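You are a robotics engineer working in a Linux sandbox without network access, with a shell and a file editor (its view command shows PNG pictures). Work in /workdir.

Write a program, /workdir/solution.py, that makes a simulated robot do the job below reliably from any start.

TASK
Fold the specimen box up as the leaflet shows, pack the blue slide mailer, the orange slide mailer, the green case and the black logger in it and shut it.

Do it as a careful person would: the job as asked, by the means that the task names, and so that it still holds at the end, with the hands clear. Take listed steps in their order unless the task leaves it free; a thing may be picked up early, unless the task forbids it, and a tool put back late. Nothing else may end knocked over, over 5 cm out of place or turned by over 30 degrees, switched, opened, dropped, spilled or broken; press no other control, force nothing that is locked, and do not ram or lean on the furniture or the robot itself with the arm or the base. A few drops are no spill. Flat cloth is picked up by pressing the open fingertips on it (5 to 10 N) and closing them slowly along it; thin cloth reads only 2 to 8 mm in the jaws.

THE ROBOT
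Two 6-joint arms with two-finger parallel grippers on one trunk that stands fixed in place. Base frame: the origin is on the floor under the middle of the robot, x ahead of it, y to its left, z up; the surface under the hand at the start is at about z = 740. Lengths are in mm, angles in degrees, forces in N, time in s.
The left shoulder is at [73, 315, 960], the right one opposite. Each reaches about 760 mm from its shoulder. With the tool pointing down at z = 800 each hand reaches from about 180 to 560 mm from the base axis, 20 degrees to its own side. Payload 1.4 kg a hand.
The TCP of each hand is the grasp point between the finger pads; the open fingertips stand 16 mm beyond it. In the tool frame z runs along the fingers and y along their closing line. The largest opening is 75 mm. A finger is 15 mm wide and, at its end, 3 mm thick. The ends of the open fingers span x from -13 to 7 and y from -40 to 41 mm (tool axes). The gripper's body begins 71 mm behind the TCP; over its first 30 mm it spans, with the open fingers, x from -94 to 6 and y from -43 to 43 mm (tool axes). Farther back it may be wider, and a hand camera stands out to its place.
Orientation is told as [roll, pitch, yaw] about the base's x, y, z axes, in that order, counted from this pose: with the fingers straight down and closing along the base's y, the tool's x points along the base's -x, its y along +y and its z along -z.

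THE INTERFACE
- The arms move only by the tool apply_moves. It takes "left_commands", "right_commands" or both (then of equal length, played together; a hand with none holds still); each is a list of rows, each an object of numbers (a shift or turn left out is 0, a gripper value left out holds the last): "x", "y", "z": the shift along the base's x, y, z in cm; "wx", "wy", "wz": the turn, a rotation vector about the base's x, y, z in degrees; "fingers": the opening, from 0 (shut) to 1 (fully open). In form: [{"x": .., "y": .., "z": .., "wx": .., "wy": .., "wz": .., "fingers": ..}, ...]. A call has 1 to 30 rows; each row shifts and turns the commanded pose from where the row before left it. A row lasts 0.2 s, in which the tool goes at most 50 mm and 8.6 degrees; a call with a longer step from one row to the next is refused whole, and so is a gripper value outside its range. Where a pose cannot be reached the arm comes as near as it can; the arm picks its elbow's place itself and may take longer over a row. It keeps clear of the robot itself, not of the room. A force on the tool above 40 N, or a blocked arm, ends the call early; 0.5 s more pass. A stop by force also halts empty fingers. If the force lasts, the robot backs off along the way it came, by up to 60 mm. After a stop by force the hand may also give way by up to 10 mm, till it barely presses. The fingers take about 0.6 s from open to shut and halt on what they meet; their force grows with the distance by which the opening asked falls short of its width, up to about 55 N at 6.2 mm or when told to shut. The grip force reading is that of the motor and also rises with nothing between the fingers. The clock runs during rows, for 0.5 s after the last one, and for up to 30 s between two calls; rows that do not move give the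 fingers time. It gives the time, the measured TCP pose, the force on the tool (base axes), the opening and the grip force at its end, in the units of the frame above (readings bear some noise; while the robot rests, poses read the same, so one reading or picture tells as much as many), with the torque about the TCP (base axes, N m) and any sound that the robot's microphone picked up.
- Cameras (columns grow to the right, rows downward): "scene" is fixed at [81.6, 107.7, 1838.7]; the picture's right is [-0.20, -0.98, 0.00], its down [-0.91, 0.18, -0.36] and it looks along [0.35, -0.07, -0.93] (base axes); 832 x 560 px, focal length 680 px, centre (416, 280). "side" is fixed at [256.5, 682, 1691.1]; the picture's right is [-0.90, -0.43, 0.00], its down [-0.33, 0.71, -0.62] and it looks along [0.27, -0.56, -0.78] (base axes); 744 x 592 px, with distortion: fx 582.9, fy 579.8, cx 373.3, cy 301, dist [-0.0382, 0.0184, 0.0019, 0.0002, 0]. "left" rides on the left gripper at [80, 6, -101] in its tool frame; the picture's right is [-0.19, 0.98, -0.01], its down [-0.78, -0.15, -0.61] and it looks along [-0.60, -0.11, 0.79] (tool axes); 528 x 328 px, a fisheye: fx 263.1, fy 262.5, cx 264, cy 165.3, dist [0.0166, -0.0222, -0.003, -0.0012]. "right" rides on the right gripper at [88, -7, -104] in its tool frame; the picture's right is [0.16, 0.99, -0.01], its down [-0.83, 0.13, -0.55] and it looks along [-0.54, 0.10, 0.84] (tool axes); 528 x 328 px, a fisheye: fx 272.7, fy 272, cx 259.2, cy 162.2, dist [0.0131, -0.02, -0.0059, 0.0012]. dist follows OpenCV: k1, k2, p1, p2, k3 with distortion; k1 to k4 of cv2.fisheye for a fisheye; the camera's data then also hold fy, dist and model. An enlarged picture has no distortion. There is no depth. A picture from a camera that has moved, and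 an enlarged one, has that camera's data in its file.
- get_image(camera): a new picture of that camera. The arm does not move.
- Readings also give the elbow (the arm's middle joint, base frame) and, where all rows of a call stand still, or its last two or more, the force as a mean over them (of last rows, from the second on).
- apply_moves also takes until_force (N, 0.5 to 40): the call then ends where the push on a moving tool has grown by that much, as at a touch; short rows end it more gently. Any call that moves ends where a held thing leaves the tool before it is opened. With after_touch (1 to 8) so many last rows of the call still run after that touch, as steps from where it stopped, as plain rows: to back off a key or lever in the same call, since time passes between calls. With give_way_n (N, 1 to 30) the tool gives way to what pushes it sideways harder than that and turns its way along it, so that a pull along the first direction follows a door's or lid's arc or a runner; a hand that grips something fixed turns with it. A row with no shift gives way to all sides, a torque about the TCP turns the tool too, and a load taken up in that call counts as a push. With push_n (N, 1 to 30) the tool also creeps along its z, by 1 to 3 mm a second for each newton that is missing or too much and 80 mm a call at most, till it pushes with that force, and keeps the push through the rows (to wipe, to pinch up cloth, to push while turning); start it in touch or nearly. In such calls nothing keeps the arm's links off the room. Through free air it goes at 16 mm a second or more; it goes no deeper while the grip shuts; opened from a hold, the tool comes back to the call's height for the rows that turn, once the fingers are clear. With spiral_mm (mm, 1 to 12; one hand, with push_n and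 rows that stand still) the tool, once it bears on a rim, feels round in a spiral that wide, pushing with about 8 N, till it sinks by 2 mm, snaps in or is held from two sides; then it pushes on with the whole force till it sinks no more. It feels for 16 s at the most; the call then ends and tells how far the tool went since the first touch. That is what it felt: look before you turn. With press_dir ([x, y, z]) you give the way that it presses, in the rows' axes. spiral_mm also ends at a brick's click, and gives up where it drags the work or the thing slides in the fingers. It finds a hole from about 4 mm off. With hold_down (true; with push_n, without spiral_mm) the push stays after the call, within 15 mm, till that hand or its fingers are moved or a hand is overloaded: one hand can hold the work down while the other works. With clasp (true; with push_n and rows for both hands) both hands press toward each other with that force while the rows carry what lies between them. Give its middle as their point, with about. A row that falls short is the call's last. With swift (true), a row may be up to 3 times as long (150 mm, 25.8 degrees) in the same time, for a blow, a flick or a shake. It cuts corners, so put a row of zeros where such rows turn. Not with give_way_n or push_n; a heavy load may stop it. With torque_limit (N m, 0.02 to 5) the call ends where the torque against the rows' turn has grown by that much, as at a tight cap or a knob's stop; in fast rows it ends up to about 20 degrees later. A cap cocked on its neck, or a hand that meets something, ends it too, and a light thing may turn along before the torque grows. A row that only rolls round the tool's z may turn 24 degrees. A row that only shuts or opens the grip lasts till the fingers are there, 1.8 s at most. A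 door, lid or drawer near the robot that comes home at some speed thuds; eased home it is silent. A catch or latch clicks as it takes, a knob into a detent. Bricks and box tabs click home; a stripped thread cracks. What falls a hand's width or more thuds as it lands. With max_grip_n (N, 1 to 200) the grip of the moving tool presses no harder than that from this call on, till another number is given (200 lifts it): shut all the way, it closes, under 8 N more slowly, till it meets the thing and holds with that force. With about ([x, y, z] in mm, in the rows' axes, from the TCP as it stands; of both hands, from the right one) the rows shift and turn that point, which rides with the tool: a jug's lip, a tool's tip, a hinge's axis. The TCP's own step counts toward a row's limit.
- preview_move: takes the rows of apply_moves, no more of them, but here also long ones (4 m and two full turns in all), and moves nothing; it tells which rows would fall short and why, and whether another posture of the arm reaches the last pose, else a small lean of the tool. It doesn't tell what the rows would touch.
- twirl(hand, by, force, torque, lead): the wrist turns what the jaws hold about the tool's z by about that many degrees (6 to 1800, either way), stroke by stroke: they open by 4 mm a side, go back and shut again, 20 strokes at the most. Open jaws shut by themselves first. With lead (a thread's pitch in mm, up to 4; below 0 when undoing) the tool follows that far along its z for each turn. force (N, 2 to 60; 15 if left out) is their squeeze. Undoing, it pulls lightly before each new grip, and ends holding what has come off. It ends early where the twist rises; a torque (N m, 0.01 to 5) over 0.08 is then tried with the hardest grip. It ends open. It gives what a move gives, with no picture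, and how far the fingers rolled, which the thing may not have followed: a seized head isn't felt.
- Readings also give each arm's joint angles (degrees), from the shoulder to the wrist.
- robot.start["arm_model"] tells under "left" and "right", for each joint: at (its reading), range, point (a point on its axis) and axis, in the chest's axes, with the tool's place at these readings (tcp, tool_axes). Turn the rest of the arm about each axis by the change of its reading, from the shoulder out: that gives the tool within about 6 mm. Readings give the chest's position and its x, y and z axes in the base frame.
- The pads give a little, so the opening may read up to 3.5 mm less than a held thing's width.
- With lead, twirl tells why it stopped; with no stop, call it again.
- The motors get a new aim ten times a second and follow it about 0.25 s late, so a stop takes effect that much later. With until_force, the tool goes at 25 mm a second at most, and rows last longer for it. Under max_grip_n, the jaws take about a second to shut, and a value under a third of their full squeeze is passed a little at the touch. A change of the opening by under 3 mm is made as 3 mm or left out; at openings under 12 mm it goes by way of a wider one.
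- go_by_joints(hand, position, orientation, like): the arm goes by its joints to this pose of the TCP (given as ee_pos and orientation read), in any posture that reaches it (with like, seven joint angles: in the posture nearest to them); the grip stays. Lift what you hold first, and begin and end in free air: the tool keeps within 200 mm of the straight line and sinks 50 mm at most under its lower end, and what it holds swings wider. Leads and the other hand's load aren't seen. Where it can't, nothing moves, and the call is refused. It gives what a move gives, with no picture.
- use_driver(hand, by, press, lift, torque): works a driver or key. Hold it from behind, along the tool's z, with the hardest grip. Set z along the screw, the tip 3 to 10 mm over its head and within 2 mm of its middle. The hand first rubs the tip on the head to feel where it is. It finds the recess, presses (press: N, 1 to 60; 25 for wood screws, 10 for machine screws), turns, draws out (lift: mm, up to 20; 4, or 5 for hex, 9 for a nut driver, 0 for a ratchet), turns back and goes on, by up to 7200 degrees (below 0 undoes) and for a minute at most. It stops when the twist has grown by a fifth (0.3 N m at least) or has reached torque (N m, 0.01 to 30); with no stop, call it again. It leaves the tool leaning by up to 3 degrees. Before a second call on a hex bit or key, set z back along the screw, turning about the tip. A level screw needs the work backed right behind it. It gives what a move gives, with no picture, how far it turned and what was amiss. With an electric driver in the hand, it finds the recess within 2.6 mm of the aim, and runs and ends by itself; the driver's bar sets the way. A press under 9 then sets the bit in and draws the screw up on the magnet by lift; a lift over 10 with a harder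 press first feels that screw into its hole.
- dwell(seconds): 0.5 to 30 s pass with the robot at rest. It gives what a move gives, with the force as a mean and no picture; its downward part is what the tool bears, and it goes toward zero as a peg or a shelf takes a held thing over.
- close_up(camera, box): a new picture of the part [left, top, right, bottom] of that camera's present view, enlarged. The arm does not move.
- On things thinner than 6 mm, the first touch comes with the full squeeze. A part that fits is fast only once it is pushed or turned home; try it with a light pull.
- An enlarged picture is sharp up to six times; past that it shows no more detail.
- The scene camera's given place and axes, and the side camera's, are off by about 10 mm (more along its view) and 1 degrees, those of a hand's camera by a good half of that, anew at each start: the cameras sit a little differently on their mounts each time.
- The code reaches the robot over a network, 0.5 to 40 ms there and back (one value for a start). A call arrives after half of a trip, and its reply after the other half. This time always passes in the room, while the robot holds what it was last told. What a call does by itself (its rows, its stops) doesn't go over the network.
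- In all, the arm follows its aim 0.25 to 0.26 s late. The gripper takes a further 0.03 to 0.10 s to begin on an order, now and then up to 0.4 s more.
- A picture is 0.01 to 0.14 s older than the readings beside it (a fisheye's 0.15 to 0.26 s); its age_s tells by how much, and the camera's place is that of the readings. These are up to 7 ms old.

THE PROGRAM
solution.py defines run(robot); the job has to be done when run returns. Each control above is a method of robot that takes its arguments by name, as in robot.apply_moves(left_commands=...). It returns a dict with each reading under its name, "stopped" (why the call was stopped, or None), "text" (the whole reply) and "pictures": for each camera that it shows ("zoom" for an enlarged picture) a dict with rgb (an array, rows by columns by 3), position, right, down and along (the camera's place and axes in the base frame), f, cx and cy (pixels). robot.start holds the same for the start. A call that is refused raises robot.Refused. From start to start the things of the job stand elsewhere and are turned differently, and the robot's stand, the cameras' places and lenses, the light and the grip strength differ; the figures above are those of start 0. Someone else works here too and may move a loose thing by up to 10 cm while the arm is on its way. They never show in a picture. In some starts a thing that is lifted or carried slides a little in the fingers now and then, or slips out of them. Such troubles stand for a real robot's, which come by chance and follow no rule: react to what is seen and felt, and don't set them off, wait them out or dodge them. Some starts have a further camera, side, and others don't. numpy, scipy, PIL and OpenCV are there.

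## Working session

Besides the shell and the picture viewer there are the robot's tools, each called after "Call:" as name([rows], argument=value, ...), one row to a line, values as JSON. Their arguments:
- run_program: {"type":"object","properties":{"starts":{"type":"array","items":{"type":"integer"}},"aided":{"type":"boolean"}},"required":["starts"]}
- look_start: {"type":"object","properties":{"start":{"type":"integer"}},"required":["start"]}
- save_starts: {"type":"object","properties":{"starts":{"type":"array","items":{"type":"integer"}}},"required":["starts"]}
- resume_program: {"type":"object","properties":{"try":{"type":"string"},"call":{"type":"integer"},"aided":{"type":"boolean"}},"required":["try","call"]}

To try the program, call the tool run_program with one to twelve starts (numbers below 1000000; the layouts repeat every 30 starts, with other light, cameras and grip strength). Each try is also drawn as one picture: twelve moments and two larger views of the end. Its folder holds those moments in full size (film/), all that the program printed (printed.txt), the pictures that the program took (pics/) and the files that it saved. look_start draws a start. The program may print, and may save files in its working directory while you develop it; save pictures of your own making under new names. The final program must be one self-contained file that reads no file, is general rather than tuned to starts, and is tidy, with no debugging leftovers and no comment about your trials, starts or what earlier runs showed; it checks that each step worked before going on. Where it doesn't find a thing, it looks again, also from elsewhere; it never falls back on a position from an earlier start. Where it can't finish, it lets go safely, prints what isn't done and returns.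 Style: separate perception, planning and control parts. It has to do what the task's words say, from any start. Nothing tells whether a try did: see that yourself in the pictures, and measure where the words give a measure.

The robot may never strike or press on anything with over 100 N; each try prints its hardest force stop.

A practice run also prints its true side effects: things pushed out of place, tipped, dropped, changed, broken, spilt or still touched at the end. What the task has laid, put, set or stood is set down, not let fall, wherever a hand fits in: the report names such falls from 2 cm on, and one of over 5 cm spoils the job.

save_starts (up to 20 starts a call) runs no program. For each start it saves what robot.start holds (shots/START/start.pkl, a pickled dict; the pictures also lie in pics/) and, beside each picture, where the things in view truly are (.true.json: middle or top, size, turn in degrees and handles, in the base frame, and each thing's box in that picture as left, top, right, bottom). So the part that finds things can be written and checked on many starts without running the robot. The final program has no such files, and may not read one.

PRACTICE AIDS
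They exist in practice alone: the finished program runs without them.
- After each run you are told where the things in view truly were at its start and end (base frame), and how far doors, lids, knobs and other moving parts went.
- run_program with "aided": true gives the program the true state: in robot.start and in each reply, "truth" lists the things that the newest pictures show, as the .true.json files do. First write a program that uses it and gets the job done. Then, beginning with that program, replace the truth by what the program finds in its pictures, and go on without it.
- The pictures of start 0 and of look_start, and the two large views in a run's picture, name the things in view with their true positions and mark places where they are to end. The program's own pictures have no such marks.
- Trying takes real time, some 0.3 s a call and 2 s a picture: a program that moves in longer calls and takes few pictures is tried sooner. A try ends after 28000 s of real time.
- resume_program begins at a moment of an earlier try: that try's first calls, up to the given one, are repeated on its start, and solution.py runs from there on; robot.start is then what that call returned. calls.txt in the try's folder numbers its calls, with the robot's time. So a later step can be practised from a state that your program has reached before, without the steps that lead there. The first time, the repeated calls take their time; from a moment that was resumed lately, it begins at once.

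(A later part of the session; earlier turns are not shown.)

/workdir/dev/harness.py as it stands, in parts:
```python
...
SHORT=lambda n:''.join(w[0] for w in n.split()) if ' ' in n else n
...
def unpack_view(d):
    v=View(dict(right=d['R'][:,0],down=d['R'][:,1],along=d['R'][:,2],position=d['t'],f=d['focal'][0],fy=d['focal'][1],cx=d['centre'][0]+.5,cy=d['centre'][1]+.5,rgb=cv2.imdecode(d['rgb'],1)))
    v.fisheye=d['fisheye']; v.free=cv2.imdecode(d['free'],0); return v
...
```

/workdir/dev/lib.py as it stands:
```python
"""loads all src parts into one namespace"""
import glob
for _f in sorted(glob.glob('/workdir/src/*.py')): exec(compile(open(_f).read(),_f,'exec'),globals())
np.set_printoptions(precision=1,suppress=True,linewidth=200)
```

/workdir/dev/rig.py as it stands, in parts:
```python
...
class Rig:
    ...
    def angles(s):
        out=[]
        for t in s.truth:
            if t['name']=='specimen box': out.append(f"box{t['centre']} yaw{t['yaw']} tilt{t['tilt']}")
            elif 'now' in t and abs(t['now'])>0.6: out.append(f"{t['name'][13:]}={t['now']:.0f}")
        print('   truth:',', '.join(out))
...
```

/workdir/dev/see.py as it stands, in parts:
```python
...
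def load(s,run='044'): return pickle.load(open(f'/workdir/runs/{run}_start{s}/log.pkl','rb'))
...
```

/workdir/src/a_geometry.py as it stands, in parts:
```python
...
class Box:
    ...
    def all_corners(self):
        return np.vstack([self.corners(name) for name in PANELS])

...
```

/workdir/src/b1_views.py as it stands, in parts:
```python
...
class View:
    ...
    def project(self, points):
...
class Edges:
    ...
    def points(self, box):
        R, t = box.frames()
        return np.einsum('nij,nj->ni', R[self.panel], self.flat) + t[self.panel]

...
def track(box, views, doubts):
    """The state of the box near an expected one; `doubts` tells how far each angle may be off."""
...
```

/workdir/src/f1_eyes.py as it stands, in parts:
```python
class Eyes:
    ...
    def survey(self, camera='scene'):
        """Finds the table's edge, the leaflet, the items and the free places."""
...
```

```bash
cd /workdir; ls runs | tail -8; dev/o 050 0 | head -130
```

```text
049_start3
049_start8
050_start0
050_start14
050_start21
050_start25
050_start3
050_start8
##### 050_start0
[84|149s|p30] see: 977/0.89 v3
box [482 -16 738] gauge [9 -3 -3] 0 edge 332 home 395 lid left items [0 -1 0] [0 -2 0] [1 -1 -1] [1 -1 0]
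== 0 bring the blank into reach: call 85 (156s real)
[96|180s|p35] see: 970/0.97 v3 moved [15 0] -4
[107|202s|p39] see: 980/0.97 v3 moved [7 0] -3
[118|224s|p43] see: 985/0.97 v3 moved [5 0] -3
== 1 fold up the side walls: call 118 (220s real)
[124|242s|p44] lift: off[12 -1] 0 t30 back=9 fs=29 ns=6 |l e[1 4 -1] F[-3 1 -1] g65 |r e[-8 -3 -2] F[-2 -1 24] g0
[126|245s|p45] lift: off[36 -2] 0 t53 back=21 fs=53 ns=12 |l e[-9 7 -1] F[-5 2 3] g30 |r e[-9 -3 -2] F[-2 -1 23] g0
[129|262s|p46] pinched: t53 ns=28 |l e[7 4 -2] F[-1 0 2] g2 |r e[-9 -3 -2] F[0 -1 22] g0
[135|275s|p47] down: off[6 -2] -1 back=6 fs=27 ns=78 |l e[3 -3 4] F[0 0 1] g2
[137|279s|p48] over: off[7 -2] 1 t3 back=3 ns=143 nfe=-12 nbe=-12 |l e[6 -3 13] F[-1 1 2] g2
[142|315s|p49] near: ns=89 nfe=-8 nbe=-8 |l e[-1 -2 1] F[0 -2 0] g2
[145|315s|p52] see: 880/0.72 v3 fs=28 ns=89 nfe=-7 nbe=-8
[153|332s|p53] far pinched: t2 fs=86 ns=86 |r e[-2 0 3] F[1 0 1] g2
[155|335s|p54] over: off[2 9] 1 t6 fs=142 ffe=-9 fbe=-10 |r e[2 6 16] F[-2 -1 6] g3
[161|372s|p55] far: off[-3 2] 0 fs=87 |r e[-1 -2 -2] F[0 0 0] g30
[165|376s|p58] see: 1108/0.66 v3 fs=87? ffe=-9? fbe=-7? ns=86? nfe=-7 nbe=-8
== 2 fold in the front ears: call 165 (388s real)
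[170|381s|p61] see: 1018/0.57 v3 ERR [3 -1] 0.6 tilt 4
[179|417s|p62] ear done: back=-1 ns=81 nfe=89 |l e[-3 -2 3] F[-2 1 12] g0 |r e[0 -4 -1] F[-2 -1 1] g20
[182|417s|p65] see: 1073/0.81 v3 ffe=-3? ns=80
[191|450s|p66] ear done: ffe=90 |l e[-3 -2 3] F[-1 0 13] g0 |r e[1 -2 -1] F[1 1 0] g20
[197|459s|p69] see: 1298/0.79 v3 ffe=90? nfe=90
== 3 fold in the back ears: call 197 (486s real)
[202|464s|p72] see: 1153/0.81 v3
[211|499s|p73] ear done: ns=87 nbe=90 |l e[0 1 -1] F[0 -1 0] g20 |r e[-8 1 1] F[-1 -1 10] g0
[214|499s|p76] see: 973/0.81 v3
[223|533s|p77] ear done: fbe=90 |l e[1 2 1] F[0 0 0] g20 |r e[-8 1 1] F[1 0 12] g0
[229|541s|p80] see: 1390/0.79 v3 fbe=90? nbe=90
== 4 roll and lock the front wall: call 229 (582s real)
[235|554s|p81] pitched: t21 back=15 lid=5 ns=90 |l e[1 1 2] F[0 -1 1] g2
[239|560s|p82] inner pinched: off[3 -1] 0 t21 front=15 ridge=7 inner=6 ns=87 |l e[3 -1 3] F[0 1 3] g2 |r e[-3 -3 -6] F[0 -1 -2] g2
[242|564s|p83] front up: t2 front=78 back=0 |l e[-1 1 1] F[0 2 1] g2 |r e[-2 -8 -1] F[0 -2 0] g2
[254|589s|p86] see: 1299/0.76 v3 front=45
[261|606s|p87] rolling 0.0: front=91 ridge=98 inner=27 fs=90 ffe=93 ns=90 nfe=93 |l e[-5 4 1] F[-2 3 25] g0 |r e[-4 0 -1] F[2 -2 5] g40
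[263|607s|p88] rolling 0.0: inner=35 |l e[-5 4 1] F[-2 2 25] g0 |r e[-5 1 -2] F[0 -2 4] g39
[265|609s|p89] rolling 0.0: inner=49 |l e[-5 4 1] F[-1 3 25] g0 |r e[-5 0 -4] F[0 -2 6] g32
[267|610s|p90] rolling 0.0: inner=59 |l e[-5 4 1] F[-2 4 26] g0 |r e[-4 0 -3] F[0 0 6] g26
   [268] ['stopped in row 8 (right hand): the held thing left the tool; the commanded pose is now the measured one']
[273|617s|p91] squeezed: ridge=79 inner=101 ffe=90 nfe=90 |l e[-6 2 2] F[-1 2 24] g0 |r e[-3 -3 -1] F[-1 -1 2] g9
   [276] ['heard: click, click']
[278|624s|p92] leaned: t3 ridge=82 inner=98 back=3 |l e[-6 2 3] F[-1 4 27] g0 |r e[-2 -4 7] F[0 -6 5] g18
[288|639s|p95] see: 1338/0.70 v3 front=90 ridge=66!82 inner=113!97 ffe=81? nfe=95!90
== 5 raise the back wall and the lid: call 288 (691s real)
[294|654s|p96] standing: off[16 4] -2 t87 back=87 |l e[-5 2 1] F[0 2 10] g9
[300|687s|p97] lid raised: back=36 lid=-1
[303|687s|p100] see: 1367/0.66 v3 back=36 nfe=94!90
== 6 fold in the near wing: call 303 (742s real)
[310|698s|p103] see: 1298/0.65 v3 front=99!90 inner=104!98 ffe=81!90 nfe=85!90
[314|707s|p104] wing pinched: nw=36 |l e[-1 0 0] F[0 0 -1] g8 |r e[-1 -1 0] F[-1 0 0] g9
[316|712s|p105] wing: flap=-21 nw=153 |l e[0 1 0] F[0 -1 0] g2 |r e[0 -1 0] F[2 0 1] g9
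[323|752s|p106] wing done: |r e[0 -2 0] F[0 1 0] g9
[326|752s|p109] see: 1319/0.63 v3 front=100!90 ridge=70!82 inner=94!98 nfe=85!90 nw=92?
== 7 fold in the far wing: call 326 (831s real)
[330|754s|p112] see: 1458/0.61 v3
[334|762s|p113] wing pinched: flap=-9 fw=43 |l e[-3 -4 -1] F[1 1 0] g4 |r e[-2 1 0] F[0 -1 2] g9
[336|766s|p114] wing: flap=-16 fw=153 |l e[-2 1 -3] F[0 0 0] g2 |r e[1 -2 0] F[0 -1 1] g9
[343|806s|p115] wing done: back=34 |r e[0 -2 0] F[1 0 0] g9
[346|806s|p118] see: 1605/0.63 v3 ridge=86!82 fw=90?
== 8 fold in the flap: call 346 (914s real)
[350|810s|p121] see: 1312/0.65 v3 moved [-1 -4] -1
[355|822s|p122] lid: off[-3 -6] 0 lid=19 flap=15 nw=92 |l e[3 -1 21] F[-2 1 7] g2 |r e[-2 -6 0] F[1 0 -2] g9
[359|833s|p123] flap: off[-4 -8] 0 lid=11 flap=96 |l e[1 -6 5] F[-1 1 2] g2 |r e[-3 -7 0] F[0 0 -2] g9
[368|850s|p124] flap done: back=38 lid=6 flap=47 fw=92
[371|850s|p127] see: 1640/0.63 v3 back=38 lid=7 flap=47 ffe=100? nfe=93
== 9 pack the green case: call 371 (985s real)
[391|885s|p138] gripped: |l e[-1 -2 -3] F[1 1 1] g34
[396|896s|p139] set down: |l e[-5 0 -2] F[0 0 0] g34
[408|910s|p146] see: 2179/0.48 v3 front=99? lid=2? flap=55? ffe=80? nfe=81?
== 10 pack the black logger: call 408 (1041s real)
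Trying to pack the black logger: the black logger does not stay in its place.
[434|946s|p164] trouble:
[443|958s|p167] see: 1422/0.62 v3 front=90 ridge=73!81 inner=107!98 back=40 lid=2!6 flap=56!47 fs=90? ffe=81? fbe=90? fw=90 ns=88? nfe=81!90 nbe=88 nw=92
[451|973s|p170] gripped: |l e[-3 -1 -3] F[1 -1 0] g30
[457|988s|p171] set down: |l e[-4 -2 0] F[0 0 3] g30
[469|1004s|p178] see: 2175/0.48 v3 front=99? inner=104? flap=55? nfe=82?
== 11 pack the blue slide mailer: call 469 (1130s real)
Trying to pack the blue slide mailer: the blue slide mailer does not stay in its place.
[495|1047s|p196] trouble:
[504|1059s|p199] see: 1335/0.62 v3 front=90 ridge=72!82 inner=108!97 back=40 lid=2!6 flap=56!47 fs=89? ffe=81? fbe=89? fw=90 ns=88? nfe=81!90 nbe=88 nw=92
Trying to pack the blue slide mailer: the blue slide mailer does not stay in its place.
[531|1104s|p217] trouble:
[540|1115s|p220] see: 1321/0.61 v3 front=90 ridge=74!82 inner=107!97 back=39 lid=2!6 flap=56!47 fs=89? ffe=81? fbe=90? fw=90 ns=88? nfe=81!90 nbe=88 nw=92
Trying to pack the blue slide mailer: the blue slide mailer does not stay in its place.
[567|1161s|p238] trouble:
[576|1172s|p241] see: 1433/0.59 v3 front=90 ridge=74!82 inner=113!97 back=40 lid=1!6 flap=56!47 fs=89? ffe=81? fbe=90? fw=90 ns=88? nfe=81!90 nbe=89 nw=92
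Trying to pack the blue slide mailer: the blue slide mailer does not stay in its place.
[603|1217s|p259] trouble:
[612|1229s|p262] see: 1373/0.60 v3 front=90 ridge=73!82 inner=124!97 back=40 lid=2!6 flap=56!47 fs=89? ffe=81? fbe=90? fw=90 ns=88? nfe=81!90 nbe=88 nw=92
Trying to pack the blue slide mailer: the blue slide mailer does not stay in its place.
[639|1274s|p280] trouble:
[648|1286s|p283] see: 1370/0.60 v3 front=90 ridge=73!82 inner=124!97 back=40 lid=2!6 flap=55!47 fs=89? ffe=81? fbe=90? fw=90 ns=88? nfe=81!90 nbe=88 nw=92
Trying to pack the blue slide mailer: the blue slide mailer does not stay in its place.
[675|1331s|p301] trouble:
[684|1343s|p304] see: 1367/0.59 v3 front=90 ridge=73!82 inner=124!97 back=40 lid=2!6 flap=55!47 fs=89? ffe=81? fbe=90? fw=90 ns=88? nfe=81!90 nbe=88 nw=92
Trying to pack the blue slide mailer: the blue slide mailer does not stay in its place.
[711|1387s|p322] trouble:
[720|1399s|p325] see: 1364/0.60 v3 front=90 ridge=74!82 inner=124!97 back=40 lid=2!6 flap=55!47 fs=89? ffe=81? fbe=90? fw=90 ns=88? nfe=81!90 nbe=88 nw=92
Trying to pack the blue slide mailer: the blue slide mailer does not stay in its place.
[747|1444s|p343] trouble:
[756|1456s|p346] see: 1333/0.58 v3 front=90 ridge=75!82 inner=118!97 back=40 lid=1!6 flap=56!47 fs=89? ffe=81? fbe=90? fw=90 ns=88? nfe=81!90 nbe=89 nw=91
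Traceback (most recent call last):
  File "/workdir/dev/harness.py", line 101, in go
    job.achieve(step._replace(tries=min(step.tries,getattr(D,'tries',{}).get(k,99))))
  File "/workdir/src/i_job.py", line 94, in achieve
    raise Trouble('several tries did not work')
lib.Trouble: several tries did not work
```

```bash
cd /workdir && dev/o 050 8 | head -30; dev/o 050 14 | tail -22
```

```text
##### 050_start8
[84|155s|p30] see: 1071/0.83 v3
box [419 25 743] gauge [1 -3 -2] -0.1 edge 245 home 395 lid right items [2 0 0] [1 2 0] [0 1 0] [2 0 0]
== 0 bring the blank into reach: call 85 (158s real)
[94|174s|p35] gripped: |r e[-3 -1 -1] F[0 1 0] g36
[99|182s|p36] set down: |r e[-3 -1 0] F[0 0 0] g36
[106|192s|p39] see: 842/1.00 v3
[117|214s|p43] see: 949/1.00 v3 moved [8 4] -3
[128|236s|p47] see: 954/1.00 v3 moved [4 -1] -1
== 1 fold up the side walls: call 128 (228s real)
[134|255s|p48] lift: |l e[-9 1 -4] F[0 1 22] g0 |r e[28 3 11] F[-1 -1 0] g65
[136|257s|p49] lift: |l e[-9 1 -4] F[-1 1 21] g0 |r e[25 -3 6] F[-1 -1 0] g30
Trying to fold up the side walls: the blank slipped off the finger.
[138|259s|p50] trouble: |l e[-9 0 -4] F[0 1 21] g0 |r e[22 0 3] F[1 0 0] g0
[148|275s|p53] see: 960/1.00 v3
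[154|294s|p54] lift: |l e[-7 0 -3] F[-1 0 20] g0 |r e[28 3 11] F[0 0 1] g64
[156|296s|p55] lift: |l e[-7 0 -3] F[-1 1 20] g0 |r e[26 -1 6] F[-1 0 0] g30
Trying to fold up the side walls: the blank slipped off the finger.
[158|298s|p56] trouble: |l e[-7 0 -3] F[0 2 21] g0 |r e[23 1 3] F[0 0 0] g0
[168|314s|p59] see: 961/1.00 v3
Traceback (most recent call last):
  File "/workdir/dev/harness.py", line 101, in go
    job.achieve(step._replace(tries=min(step.tries,getattr(D,'tries',{}).get(k,99))))
  File "/workdir/src/i_job.py", line 94, in achieve
    raise Trouble('several tries did not work')
lib.Trouble: several tries did not work
== 0 bring the blank into reach: call 85 (153s real)
[93|165s|p35] gripped: |l e[-1 -4 -3] F[0 1 0] g36
[98|174s|p36] set down: |l e[-1 1 -2] F[-1 1 1] g36
[108|194s|p39] gripped: |r e[2 1 -1] F[1 0 2] g52
[113|205s|p40] set down: |r e[-3 -2 -1] F[-2 0 2] g52
[120|215s|p43] see: 841/0.93 v3
[131|239s|p47] see: 848/0.98 v3 moved [15 12] -7
[142|262s|p51] see: 853/0.98 v3 moved [8 6] -5
[153|284s|p55] see: 857/0.98 v3 moved [4 2] -3
== 1 fold up the side walls: call 153 (279s real)
Trying to fold up the side walls: a move ended early: out of reach.
[160|302s|p56] trouble: |l e[-7 1 -2] F[-2 1 23] g0 |r e[-4 1 -1] F[-1 0 0] g75
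[171|320s|p59] see: 863/0.95 v3 inner=-5!-0
Trying to fold up the side walls: a move ended early: out of reach.
[178|338s|p60] trouble: |l e[-6 0 -2] F[0 1 22] g0 |r e[-4 2 0] F[1 0 0] g75
[189|356s|p63] see: 881/0.96 v3 fw=3
Traceback (most recent call last):
  File "/workdir/dev/harness.py", line 101, in go
    job.achieve(step._replace(tries=min(step.tries,getattr(D,'tries',{}).get(k,99))))
  File "/workdir/src/i_job.py", line 94, in achieve
    raise Trouble('several tries did not work')
lib.Trouble: several tries did not work
```

```bash
cd /workdir
dev/o 050 25 '== (8|9|13)|lid:|flap|lower|tuck|free|shut|Tr|lift|click|leaned|stand' | cut -c1-200 | tail -32; dev/o 050 21 'lid:|flap[: ]|Tr|rror|lift|click|leaned|File' | cut -c1-200| uniq; dev/o 050 3 'lid:|flap[: ]|Tr|lift|click|leaned' | cut -c1-200 | uniq
```

```text
##### 050_start25
[144|272s|p51] lift: off[12 0] 0 t30 back=8 fs=29 ns=5 |l e[-7 2 -5] F[0 0 22] g0 |r e[0 -5 -1] F[-2 0 0] g65
[146|274s|p52] lift: off[37 0] 0 t53 back=21 fs=53 ns=10 |l e[-7 2 -4] F[-2 0 23] g0 |r e[-9 -7 1] F[-5 -2 1] g31
   [300] ['heard: click, click']
[301|660s|p99] leaned: t5 ridge=82 inner=98 back=5 |l e[0 -4 8] F[2 4 6] g16 |r e[-6 -3 0] F[0 -1 21] g0
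== 5 raise the back wall and the lid: call 311 (729s real)
[317|691s|p103] standing: off[17 -9] 1 t83 ridge=86 inner=94 back=83 |r e[-5 -3 -3] F[-3 -2 11] g9
[339|748s|p112] wing: t3 flap=-22 nw=153 |l e[0 -1 1] F[2 0 3] g9 |r e[-1 -1 2] F[-4 0 0] g2
[357|798s|p120] wing pinched: t2 flap=-10 fw=44 |l e[0 0 1] F[-2 1 -1] g9 |r e[-2 3 0] F[0 0 0] g4
[359|802s|p121] wing: flap=-17 fw=154 |l e[0 -2 1] F[0 -1 5] g9 |r e[0 -1 -1] F[3 3 -1] g2
== 8 fold in the flap: call 369 (956s real)
[378|859s|p129] lid: off[-3 7] 0 lid=31 flap=13 nw=92 |l e[-2 5 0] F[1 0 -1] g9 |r e[2 -2 16] F[-3 -1 5] g2
[382|870s|p130] flap: off[-2 7] 1 lid=19 flap=93 |l e[-1 5 0] F[0 -1 1] g9 |r e[3 5 4] F[-1 0 0] g2
[391|887s|p131] flap done: off[-1 5] 0 back=39 lid=14 flap=46 fw=92
[394|887s|p134] see: 1973/0.59 v3 ridge=100!88 back=39 lid=14 flap=47 nfe=84!90
== 9 pack the green case: call 394 (1031s real)
== 13 shut the lid: call 509 (1207s real)
[518|1084s|p187] lowering: back=91 lid=24 |l e[-1 -7 -1] F[0 5 1] g0 |r e[-6 -3 -1] F[-1 -7 0] g22
[520|1086s|p188] lowering: off[5 9] 0 t8 lid=31 fbe=103 nbe=103 |l e[3 7 -6] F[0 6 1] g0 |r e[0 -8 -1] F[-1 -9 1] g53
[522|1087s|p189] lowering: off[5 19] -1 lid=39 fbe=111 nbe=111 |l e[5 12 -9] F[0 8 1] g0 |r e[-4 -26 -15] F[0 -10 1] g68
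[524|1089s|p190] lowering: off[4 20] -2 lid=36 |l e[5 14 -10] F[1 6 1] g0 |r e[-4 -27 -15] F[1 -7 2] g68
[528|1091s|p193] see: 1337/0.31 v3 ERR [4 -60] 1.9 tilt 0 moved [5 4] 0 front=84!89 ridge=80!88 inner=42!91 back=98!70 lid=52!19 flap=40? ffe=90 fbe=24!95 fw=16? nfe=102!90 nbe=90!95 nw=81!92
[536|1109s|p198] flap in: off[11 96] -5 back=65 lid=18 fbe=94 nbe=94 |l e[2 -19 4] F[0 0 1] g0 |r e[-5 6 0] F[-1 0 1] g74
[539|1111s|p199] tucking [0.2 3.7 0.4]: off[11 97] -5 lid=20 |l e[-1 -3 -2] F[0 1 0] g0 |r e[-11 3 -9] F[0 -1 0] g74
[541|1113s|p200] free: off[11 97] -5 back=62 |l e[0 -1 -2] F[1 0 -1] g0 |r e[-14 -12 -17] F[0 0 1] g71
[543|1117s|p201] shut: off[11 97] -5 |l e[-10 15 -30] F[0 0 0] g0 |r e[-14 -12 -17] F[-1 0 -1] g71
[552|1160s|p204] see: 1285/0.28 v3 ERR [-5 -109] 5 tilt 0 moved [5 -12] 0 front=22!89 ridge=79!88 back=122? lid=57? flap=83!35 fs=102!89 nfe=95!90 nbe=118!94 nw=94
[556|1160s|p208] see: 1145/0.54 v3 ridge=99!88 back=97? lid=95? flap=89!35 ffe=82!90 nfe=98!90 nw=87!92
##### 050_start21
[139|272s|p49] lift: |l e[-6 1 -3] F[-1 0 20] g0 |r e[25 3 10] F[0 0 0] g65
[141|274s|p50] lift: |l e[-6 1 -3] F[-1 0 20] g0 |r e[23 -2 5] F[-1 0 0] g30
Trying to fold up the side walls: the blank slipped off the finger.
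[159|311s|p55] lift: off[11 0] 0 t29 back=8 fs=28 ns=5 |l e[-4 5 -3] F[-2 1 22] g0 |r e[-1 -6 -2] F[-3 0 0] g65
[161|314s|p56] lift: off[35 1] 0 t52 back=20 fs=52 ns=11 |l e[-4 5 -3] F[-1 1 23] g0 |r e[-10 -9 2] F[-3 -1 3] g31
   [310] ['heard: click, click']
[311|705s|p103] leaned: t5 ridge=80 inner=100 back=5 |l e[-1 1 9] F[-1 5 6] g17 |r e[-6 -4 -1] F[0 -2 23] g0
== 5 raise the back wall and the lid: call 321 (782s real)
== 8 fold in the flap: call 379 (995s real)
[388|904s|p133] lid: off[-2 5] 0 lid=14 flap=13 nw=88 |l e[0 4 0] F[0 0 3] g9 |r e[0 2 20] F[-1 0 5] g2
[392|914s|p134] flap: off[-1 7] 0 lid=4 flap=96 |l e[1 5 0] F[1 -1 2] g9 |r e[2 4 6] F[-1 -1 1] g2
[401|932s|p135] flap done: off[-1 3] 1 lid=0 flap=48 fw=90
Trying to pack the blue slide mailer: no hand can take the blue slide mailer.
Traceback (most recent call last):
  File "/workdir/dev/harness.py", line 101, in go
  File "/workdir/src/i_job.py", line 94, in achieve
    raise Trouble('several tries did not work')
lib.Trouble: several tries did not work
##### 050_start3
[155|296s|p55] lift: off[4 -1] 1 |l e[-6 2 -2] F[0 2 23] g0 |r e[18 2 8] F[1 -2 0] g65
[157|298s|p56] lift: off[4 -1] 1 |l e[-6 2 -2] F[-1 2 22] g0 |r e[24 -3 5] F[-1 -1 0] g30
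Trying to fold up the side walls: the blank slipped off the finger.
[175|334s|p61] lift: off[17 -2] 1 t30 back=9 fs=30 ns=5 |l e[-3 1 -2] F[-2 1 22] g0 |r e[2 -4 0] F[-3 0 -1] g64
[177|337s|p62] lift: off[40 -1] 1 t53 back=21 fs=52 ns=11 |l e[-3 1 -2] F[-2 2 23] g0 |r e[-9 -7 -1] F[-8 -3 2] g30
   [328] ['heard: click, click']
[329|717s|p109] leaned: off[4 -1] 1 t4 ridge=83 inner=98 |l e[-2 2 8] F[1 5 6] g18 |r e[-5 -3 0] F[-1 -4 26] g0
== 5 raise the back wall and the lid: call 339 (778s real)
== 8 fold in the flap: call 397 (1001s real)
[406|914s|p139] lid: off[1 7] 1 ridge=83 inner=98 lid=18 flap=14 nw=89 |l e[-1 6 0] F[2 0 0] g9 |r e[1 4 19] F[-2 -2 6] g2
[410|925s|p140] flap: off[1 8] 1 lid=10 flap=96 |l e[-1 7 0] F[0 -1 0] g9 |r e[1 4 5] F[-1 -1 1] g2
[419|943s|p141] flap done: back=37 lid=5 flap=48 fw=92
Trying to pack the black logger: a move ended early: stopped in row 7 (left hand): the held thing left the tool; the commanded pose is now the measured one.
Trying to pack the orange slide mailer: the orange slide mailer does not stay in its place.
Traceback (most recent call last):
lib.Trouble: several tries did not work
```

```bash
cd /workdir
sed -n '158,162p' runs/050_start14/calls.txt | cut -c1-400
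cat > dev/t25.py <<'E'
from harness import *
from see import overlay, sheet
def load_see(f):
    d=pickle.load(open(f,'rb')); d['views']=[unpack_view(v) for v in d['views']]; d['box']=Box(*d['box']); return d
if __name__=='__main__':
    d=load_see(sys.argv[1]); fit=track(d['box'],d['views'],d['doubts']); k=0; ims=[]
    print({SHORT(n):(round(a),d['A'].get(n)) for n,a in fit.box.angles.items()})
    for v,e in zip(fit.views,fit.edges):
        P=v.project(fit.box.all_corners()); lo=np.maximum(P.min(0)-10,0).astype(int); hi=(P.max(0)+10).astype(int)
        im=np.clip(v.rgb[lo[1]:hi[1],lo[0]:hi[0],::-1],0,255).astype(np.uint8); z=760/max(im.shape[:2]); im=cv2.resize(im,None,fx=z,fy=z,interpolation=cv2.INTER_CUBIC)
        for p,a in zip(v.project(e.points(fit.box)),fit.agree[k:]): cv2.circle(im,tuple((((p-lo+.5)*z-.5)*8).astype(int)),10,(0,255,0) if a>.3 else (0,0,255),-1,cv2.LINE_AA,3)
        k+=len(e.panel); ims.append(np.pad(im,((0,770-im.shape[0]),(0,0),(0,0))))
    cv2.imwrite('/workdir/pics/m.png',np.hstack(ims))
E
cd dev && python3 t25.py ../runs/050_start0/see0504.pkl
```

```text
158 300.9 s apply_moves
159 301.6 s go_by_joints
160 301.7 s close_up
161 303.8 s apply_moves
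162 305.2 s apply_moves
{'base': (0, None), 'front': (90, 89.5), 'ridge': (72, 81.7), 'inner': (108, 97.4), 'back': (40, 38.3), 'lid': (2, 6.4), 'flap': (56, 47.4), 'fs': (89, None), 'ffe': (81, None), 'fbe': (89, None), 'fw': (90, 91.6), 'ns': (88, None), 'nfe': (81, 89.6), 'nbe': (88, 90.3), 'nw': (92, 91.8)}
```

View /workdir/pics/m.png

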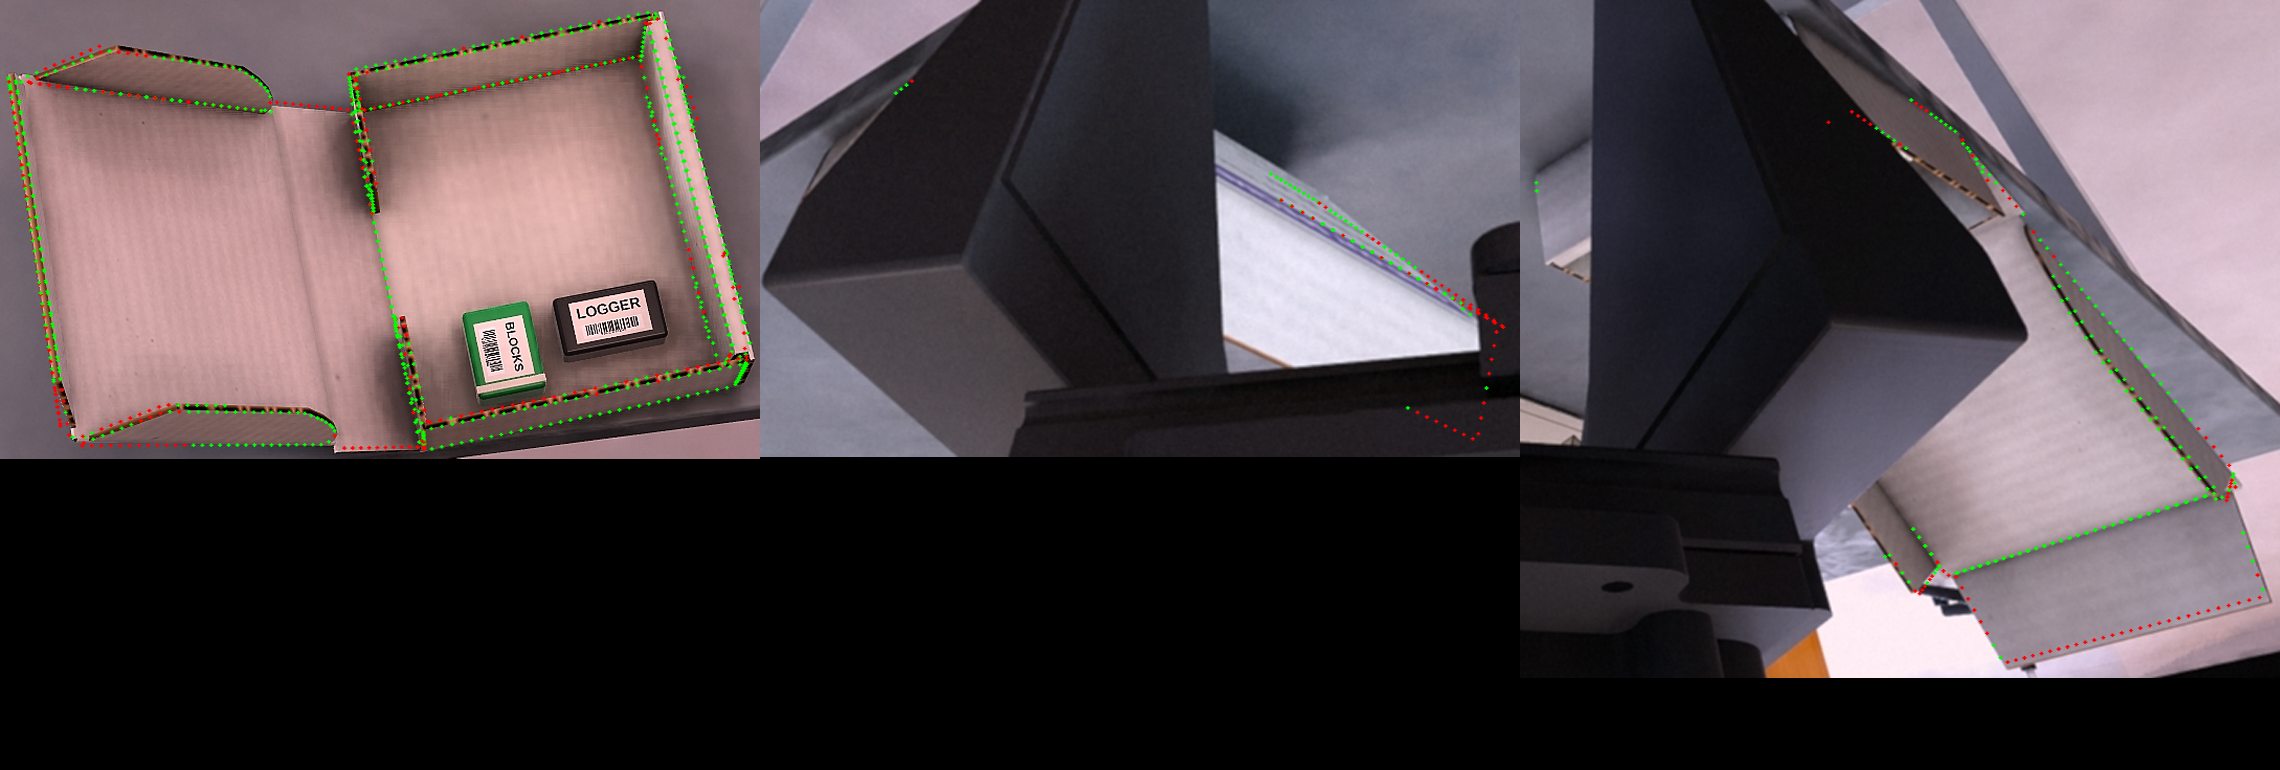

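```bash
cd /workdir && dev/o 050 3 | sed -n '/== 9/,/== 12/p' | cut -c1-150; dev/o 050 25 | sed -n '/== 9/,/== 13/p' | grep -v see | cut -c1-150; cat runs/050_start3/printed.txt | tail -5 | cut -c1-300; python3 -c "
import pickle
S=pickle.load(open('pics/survey.pkl','rb')); print(sorted((int(S[s]['edge'][0][0]),s) for s in range(30)))"
```

```text
== 9 pack the green case: call 422 (1076s real)
[430|958s|p147] gripped: off[3 0] 0 |r e[0 1 -1] F[0 1 0] g34
[436|976s|p148] set down: off[3 0] 0 |r e[-5 4 -2] F[0 -1 1] g34
[440|979s|p150] see: 1631/0.57 v2 ERR [-3 0] -0.5 tilt 0 ridge=92? back=42!37 lid=0!5 ffe=82!90
[449|997s|p154] gripped: off[3 0] 0 |r e[-2 0 -2] F[0 -1 -1] g34
[454|1008s|p155] set down: off[3 0] 0 |r e[-1 -3 -4] F[-1 -1 1] g34
[466|1022s|p162] see: 2203/0.57 v3 ERR [-3 1] -0.5 tilt 0 ridge=115? inner=79? nfe=82?
== 10 pack the black logger: call 466 (1151s real)
[473|1035s|p165] gripped: off[3 -1] 0 |l e[-1 -1 -2] F[0 1 1] g31
   [475] ['stopped in row 7 (left hand): the held thing left the tool; the commanded pose is now the measured one']
Trying to pack the black logger: a move ended early: stopped in row 7 (left hand): the held thing left the tool; the commanded pose is now the measure
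[478|1040s|p166] trouble: off[3 -1] 0 |l e[0 0 0] F[-2 0 0] g0
[487|1051s|p169] see: 2021/0.65 v3 ERR [-3 1] -0.4 tilt 0 front=89 ridge=120!83 inner=67!96 back=39 lid=4 flap=49 fs=89? ffe=85? fbe=91? fw=92 ns=89? 
[495|1065s|p172] gripped: off[3 -1] 0 |l e[-2 -2 -2] F[0 -1 0] g31
[500|1074s|p173] set down: off[3 -1] 0 |l e[-4 -2 -2] F[-1 0 2] g31
[507|1079s|p177] see: 1762/0.60 v3 ERR [-4 1] -0.5 tilt 0 ridge=108!83 inner=79!96 back=42!37 ffe=85!90 nfe=97!90
== 11 pack the blue slide mailer: call 507 (1203s real)
[514|1093s|p180] gripped: off[4 -1] 0 |l e[0 -1 -3] F[0 0 2] g31
[520|1107s|p181] set down: off[4 -1] 0 |l e[-2 0 -3] F[0 0 1] g31
[527|1112s|p185] see: 1415/0.58 v3 ERR [-3 1] -0.5 tilt 0 back=42!37 lid=0!5
== 12 pack the orange slide mailer: call 527 (1237s real)
== 9 pack the green case: call 394 (1031s real)
[402|902s|p137] gripped: |l e[-2 3 -1] F[1 0 0] g38
[408|916s|p138] set down: |l e[-4 2 -3] F[0 0 2] g38
== 10 pack the black logger: call 420 (1071s real)
[427|942s|p148] gripped: |l e[1 -1 -2] F[-1 0 0] g60
[432|950s|p149] set down: |l e[-4 -1 -1] F[0 0 3] g60
[446|970s|p156] gripped: |l e[1 -3 -1] F[-1 0 0] g34
[451|980s|p157] set down: |l e[-5 -2 -3] F[0 0 1] g34
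== 11 pack the blue slide mailer: call 463 (1135s real)
[470|1005s|p167] gripped: |l e[-2 0 -3] F[0 1 1] g29
[476|1017s|p168] set down: |l e[-4 1 -3] F[0 0 1] g29
== 12 pack the orange slide mailer: call 483 (1165s real)
[491|1040s|p175] gripped: |r e[-3 -1 -2] F[-1 0 0] g29
[497|1054s|p176] set down: |r e[-1 -5 -3] F[-1 0 1] g29
== 13 shut the lid: call 509 (1207s real)
[(203, 18), (209, 21), (218, 7), (218, 11), (218, 23), (221, 24), (224, 22), (230, 29), (233, 3), (233, 16), (242, 8), (242, 27), (248, 20), (254, 12), (266, 17), (272, 5), (284, 19), (287, 13), (287, 25), (311, 1), (314, 15), (323, 0), (329, 4), (329, 10), (332, 6), (356, 9), (359, 26), (359, 28), (368, 2), (380, 14)]
```

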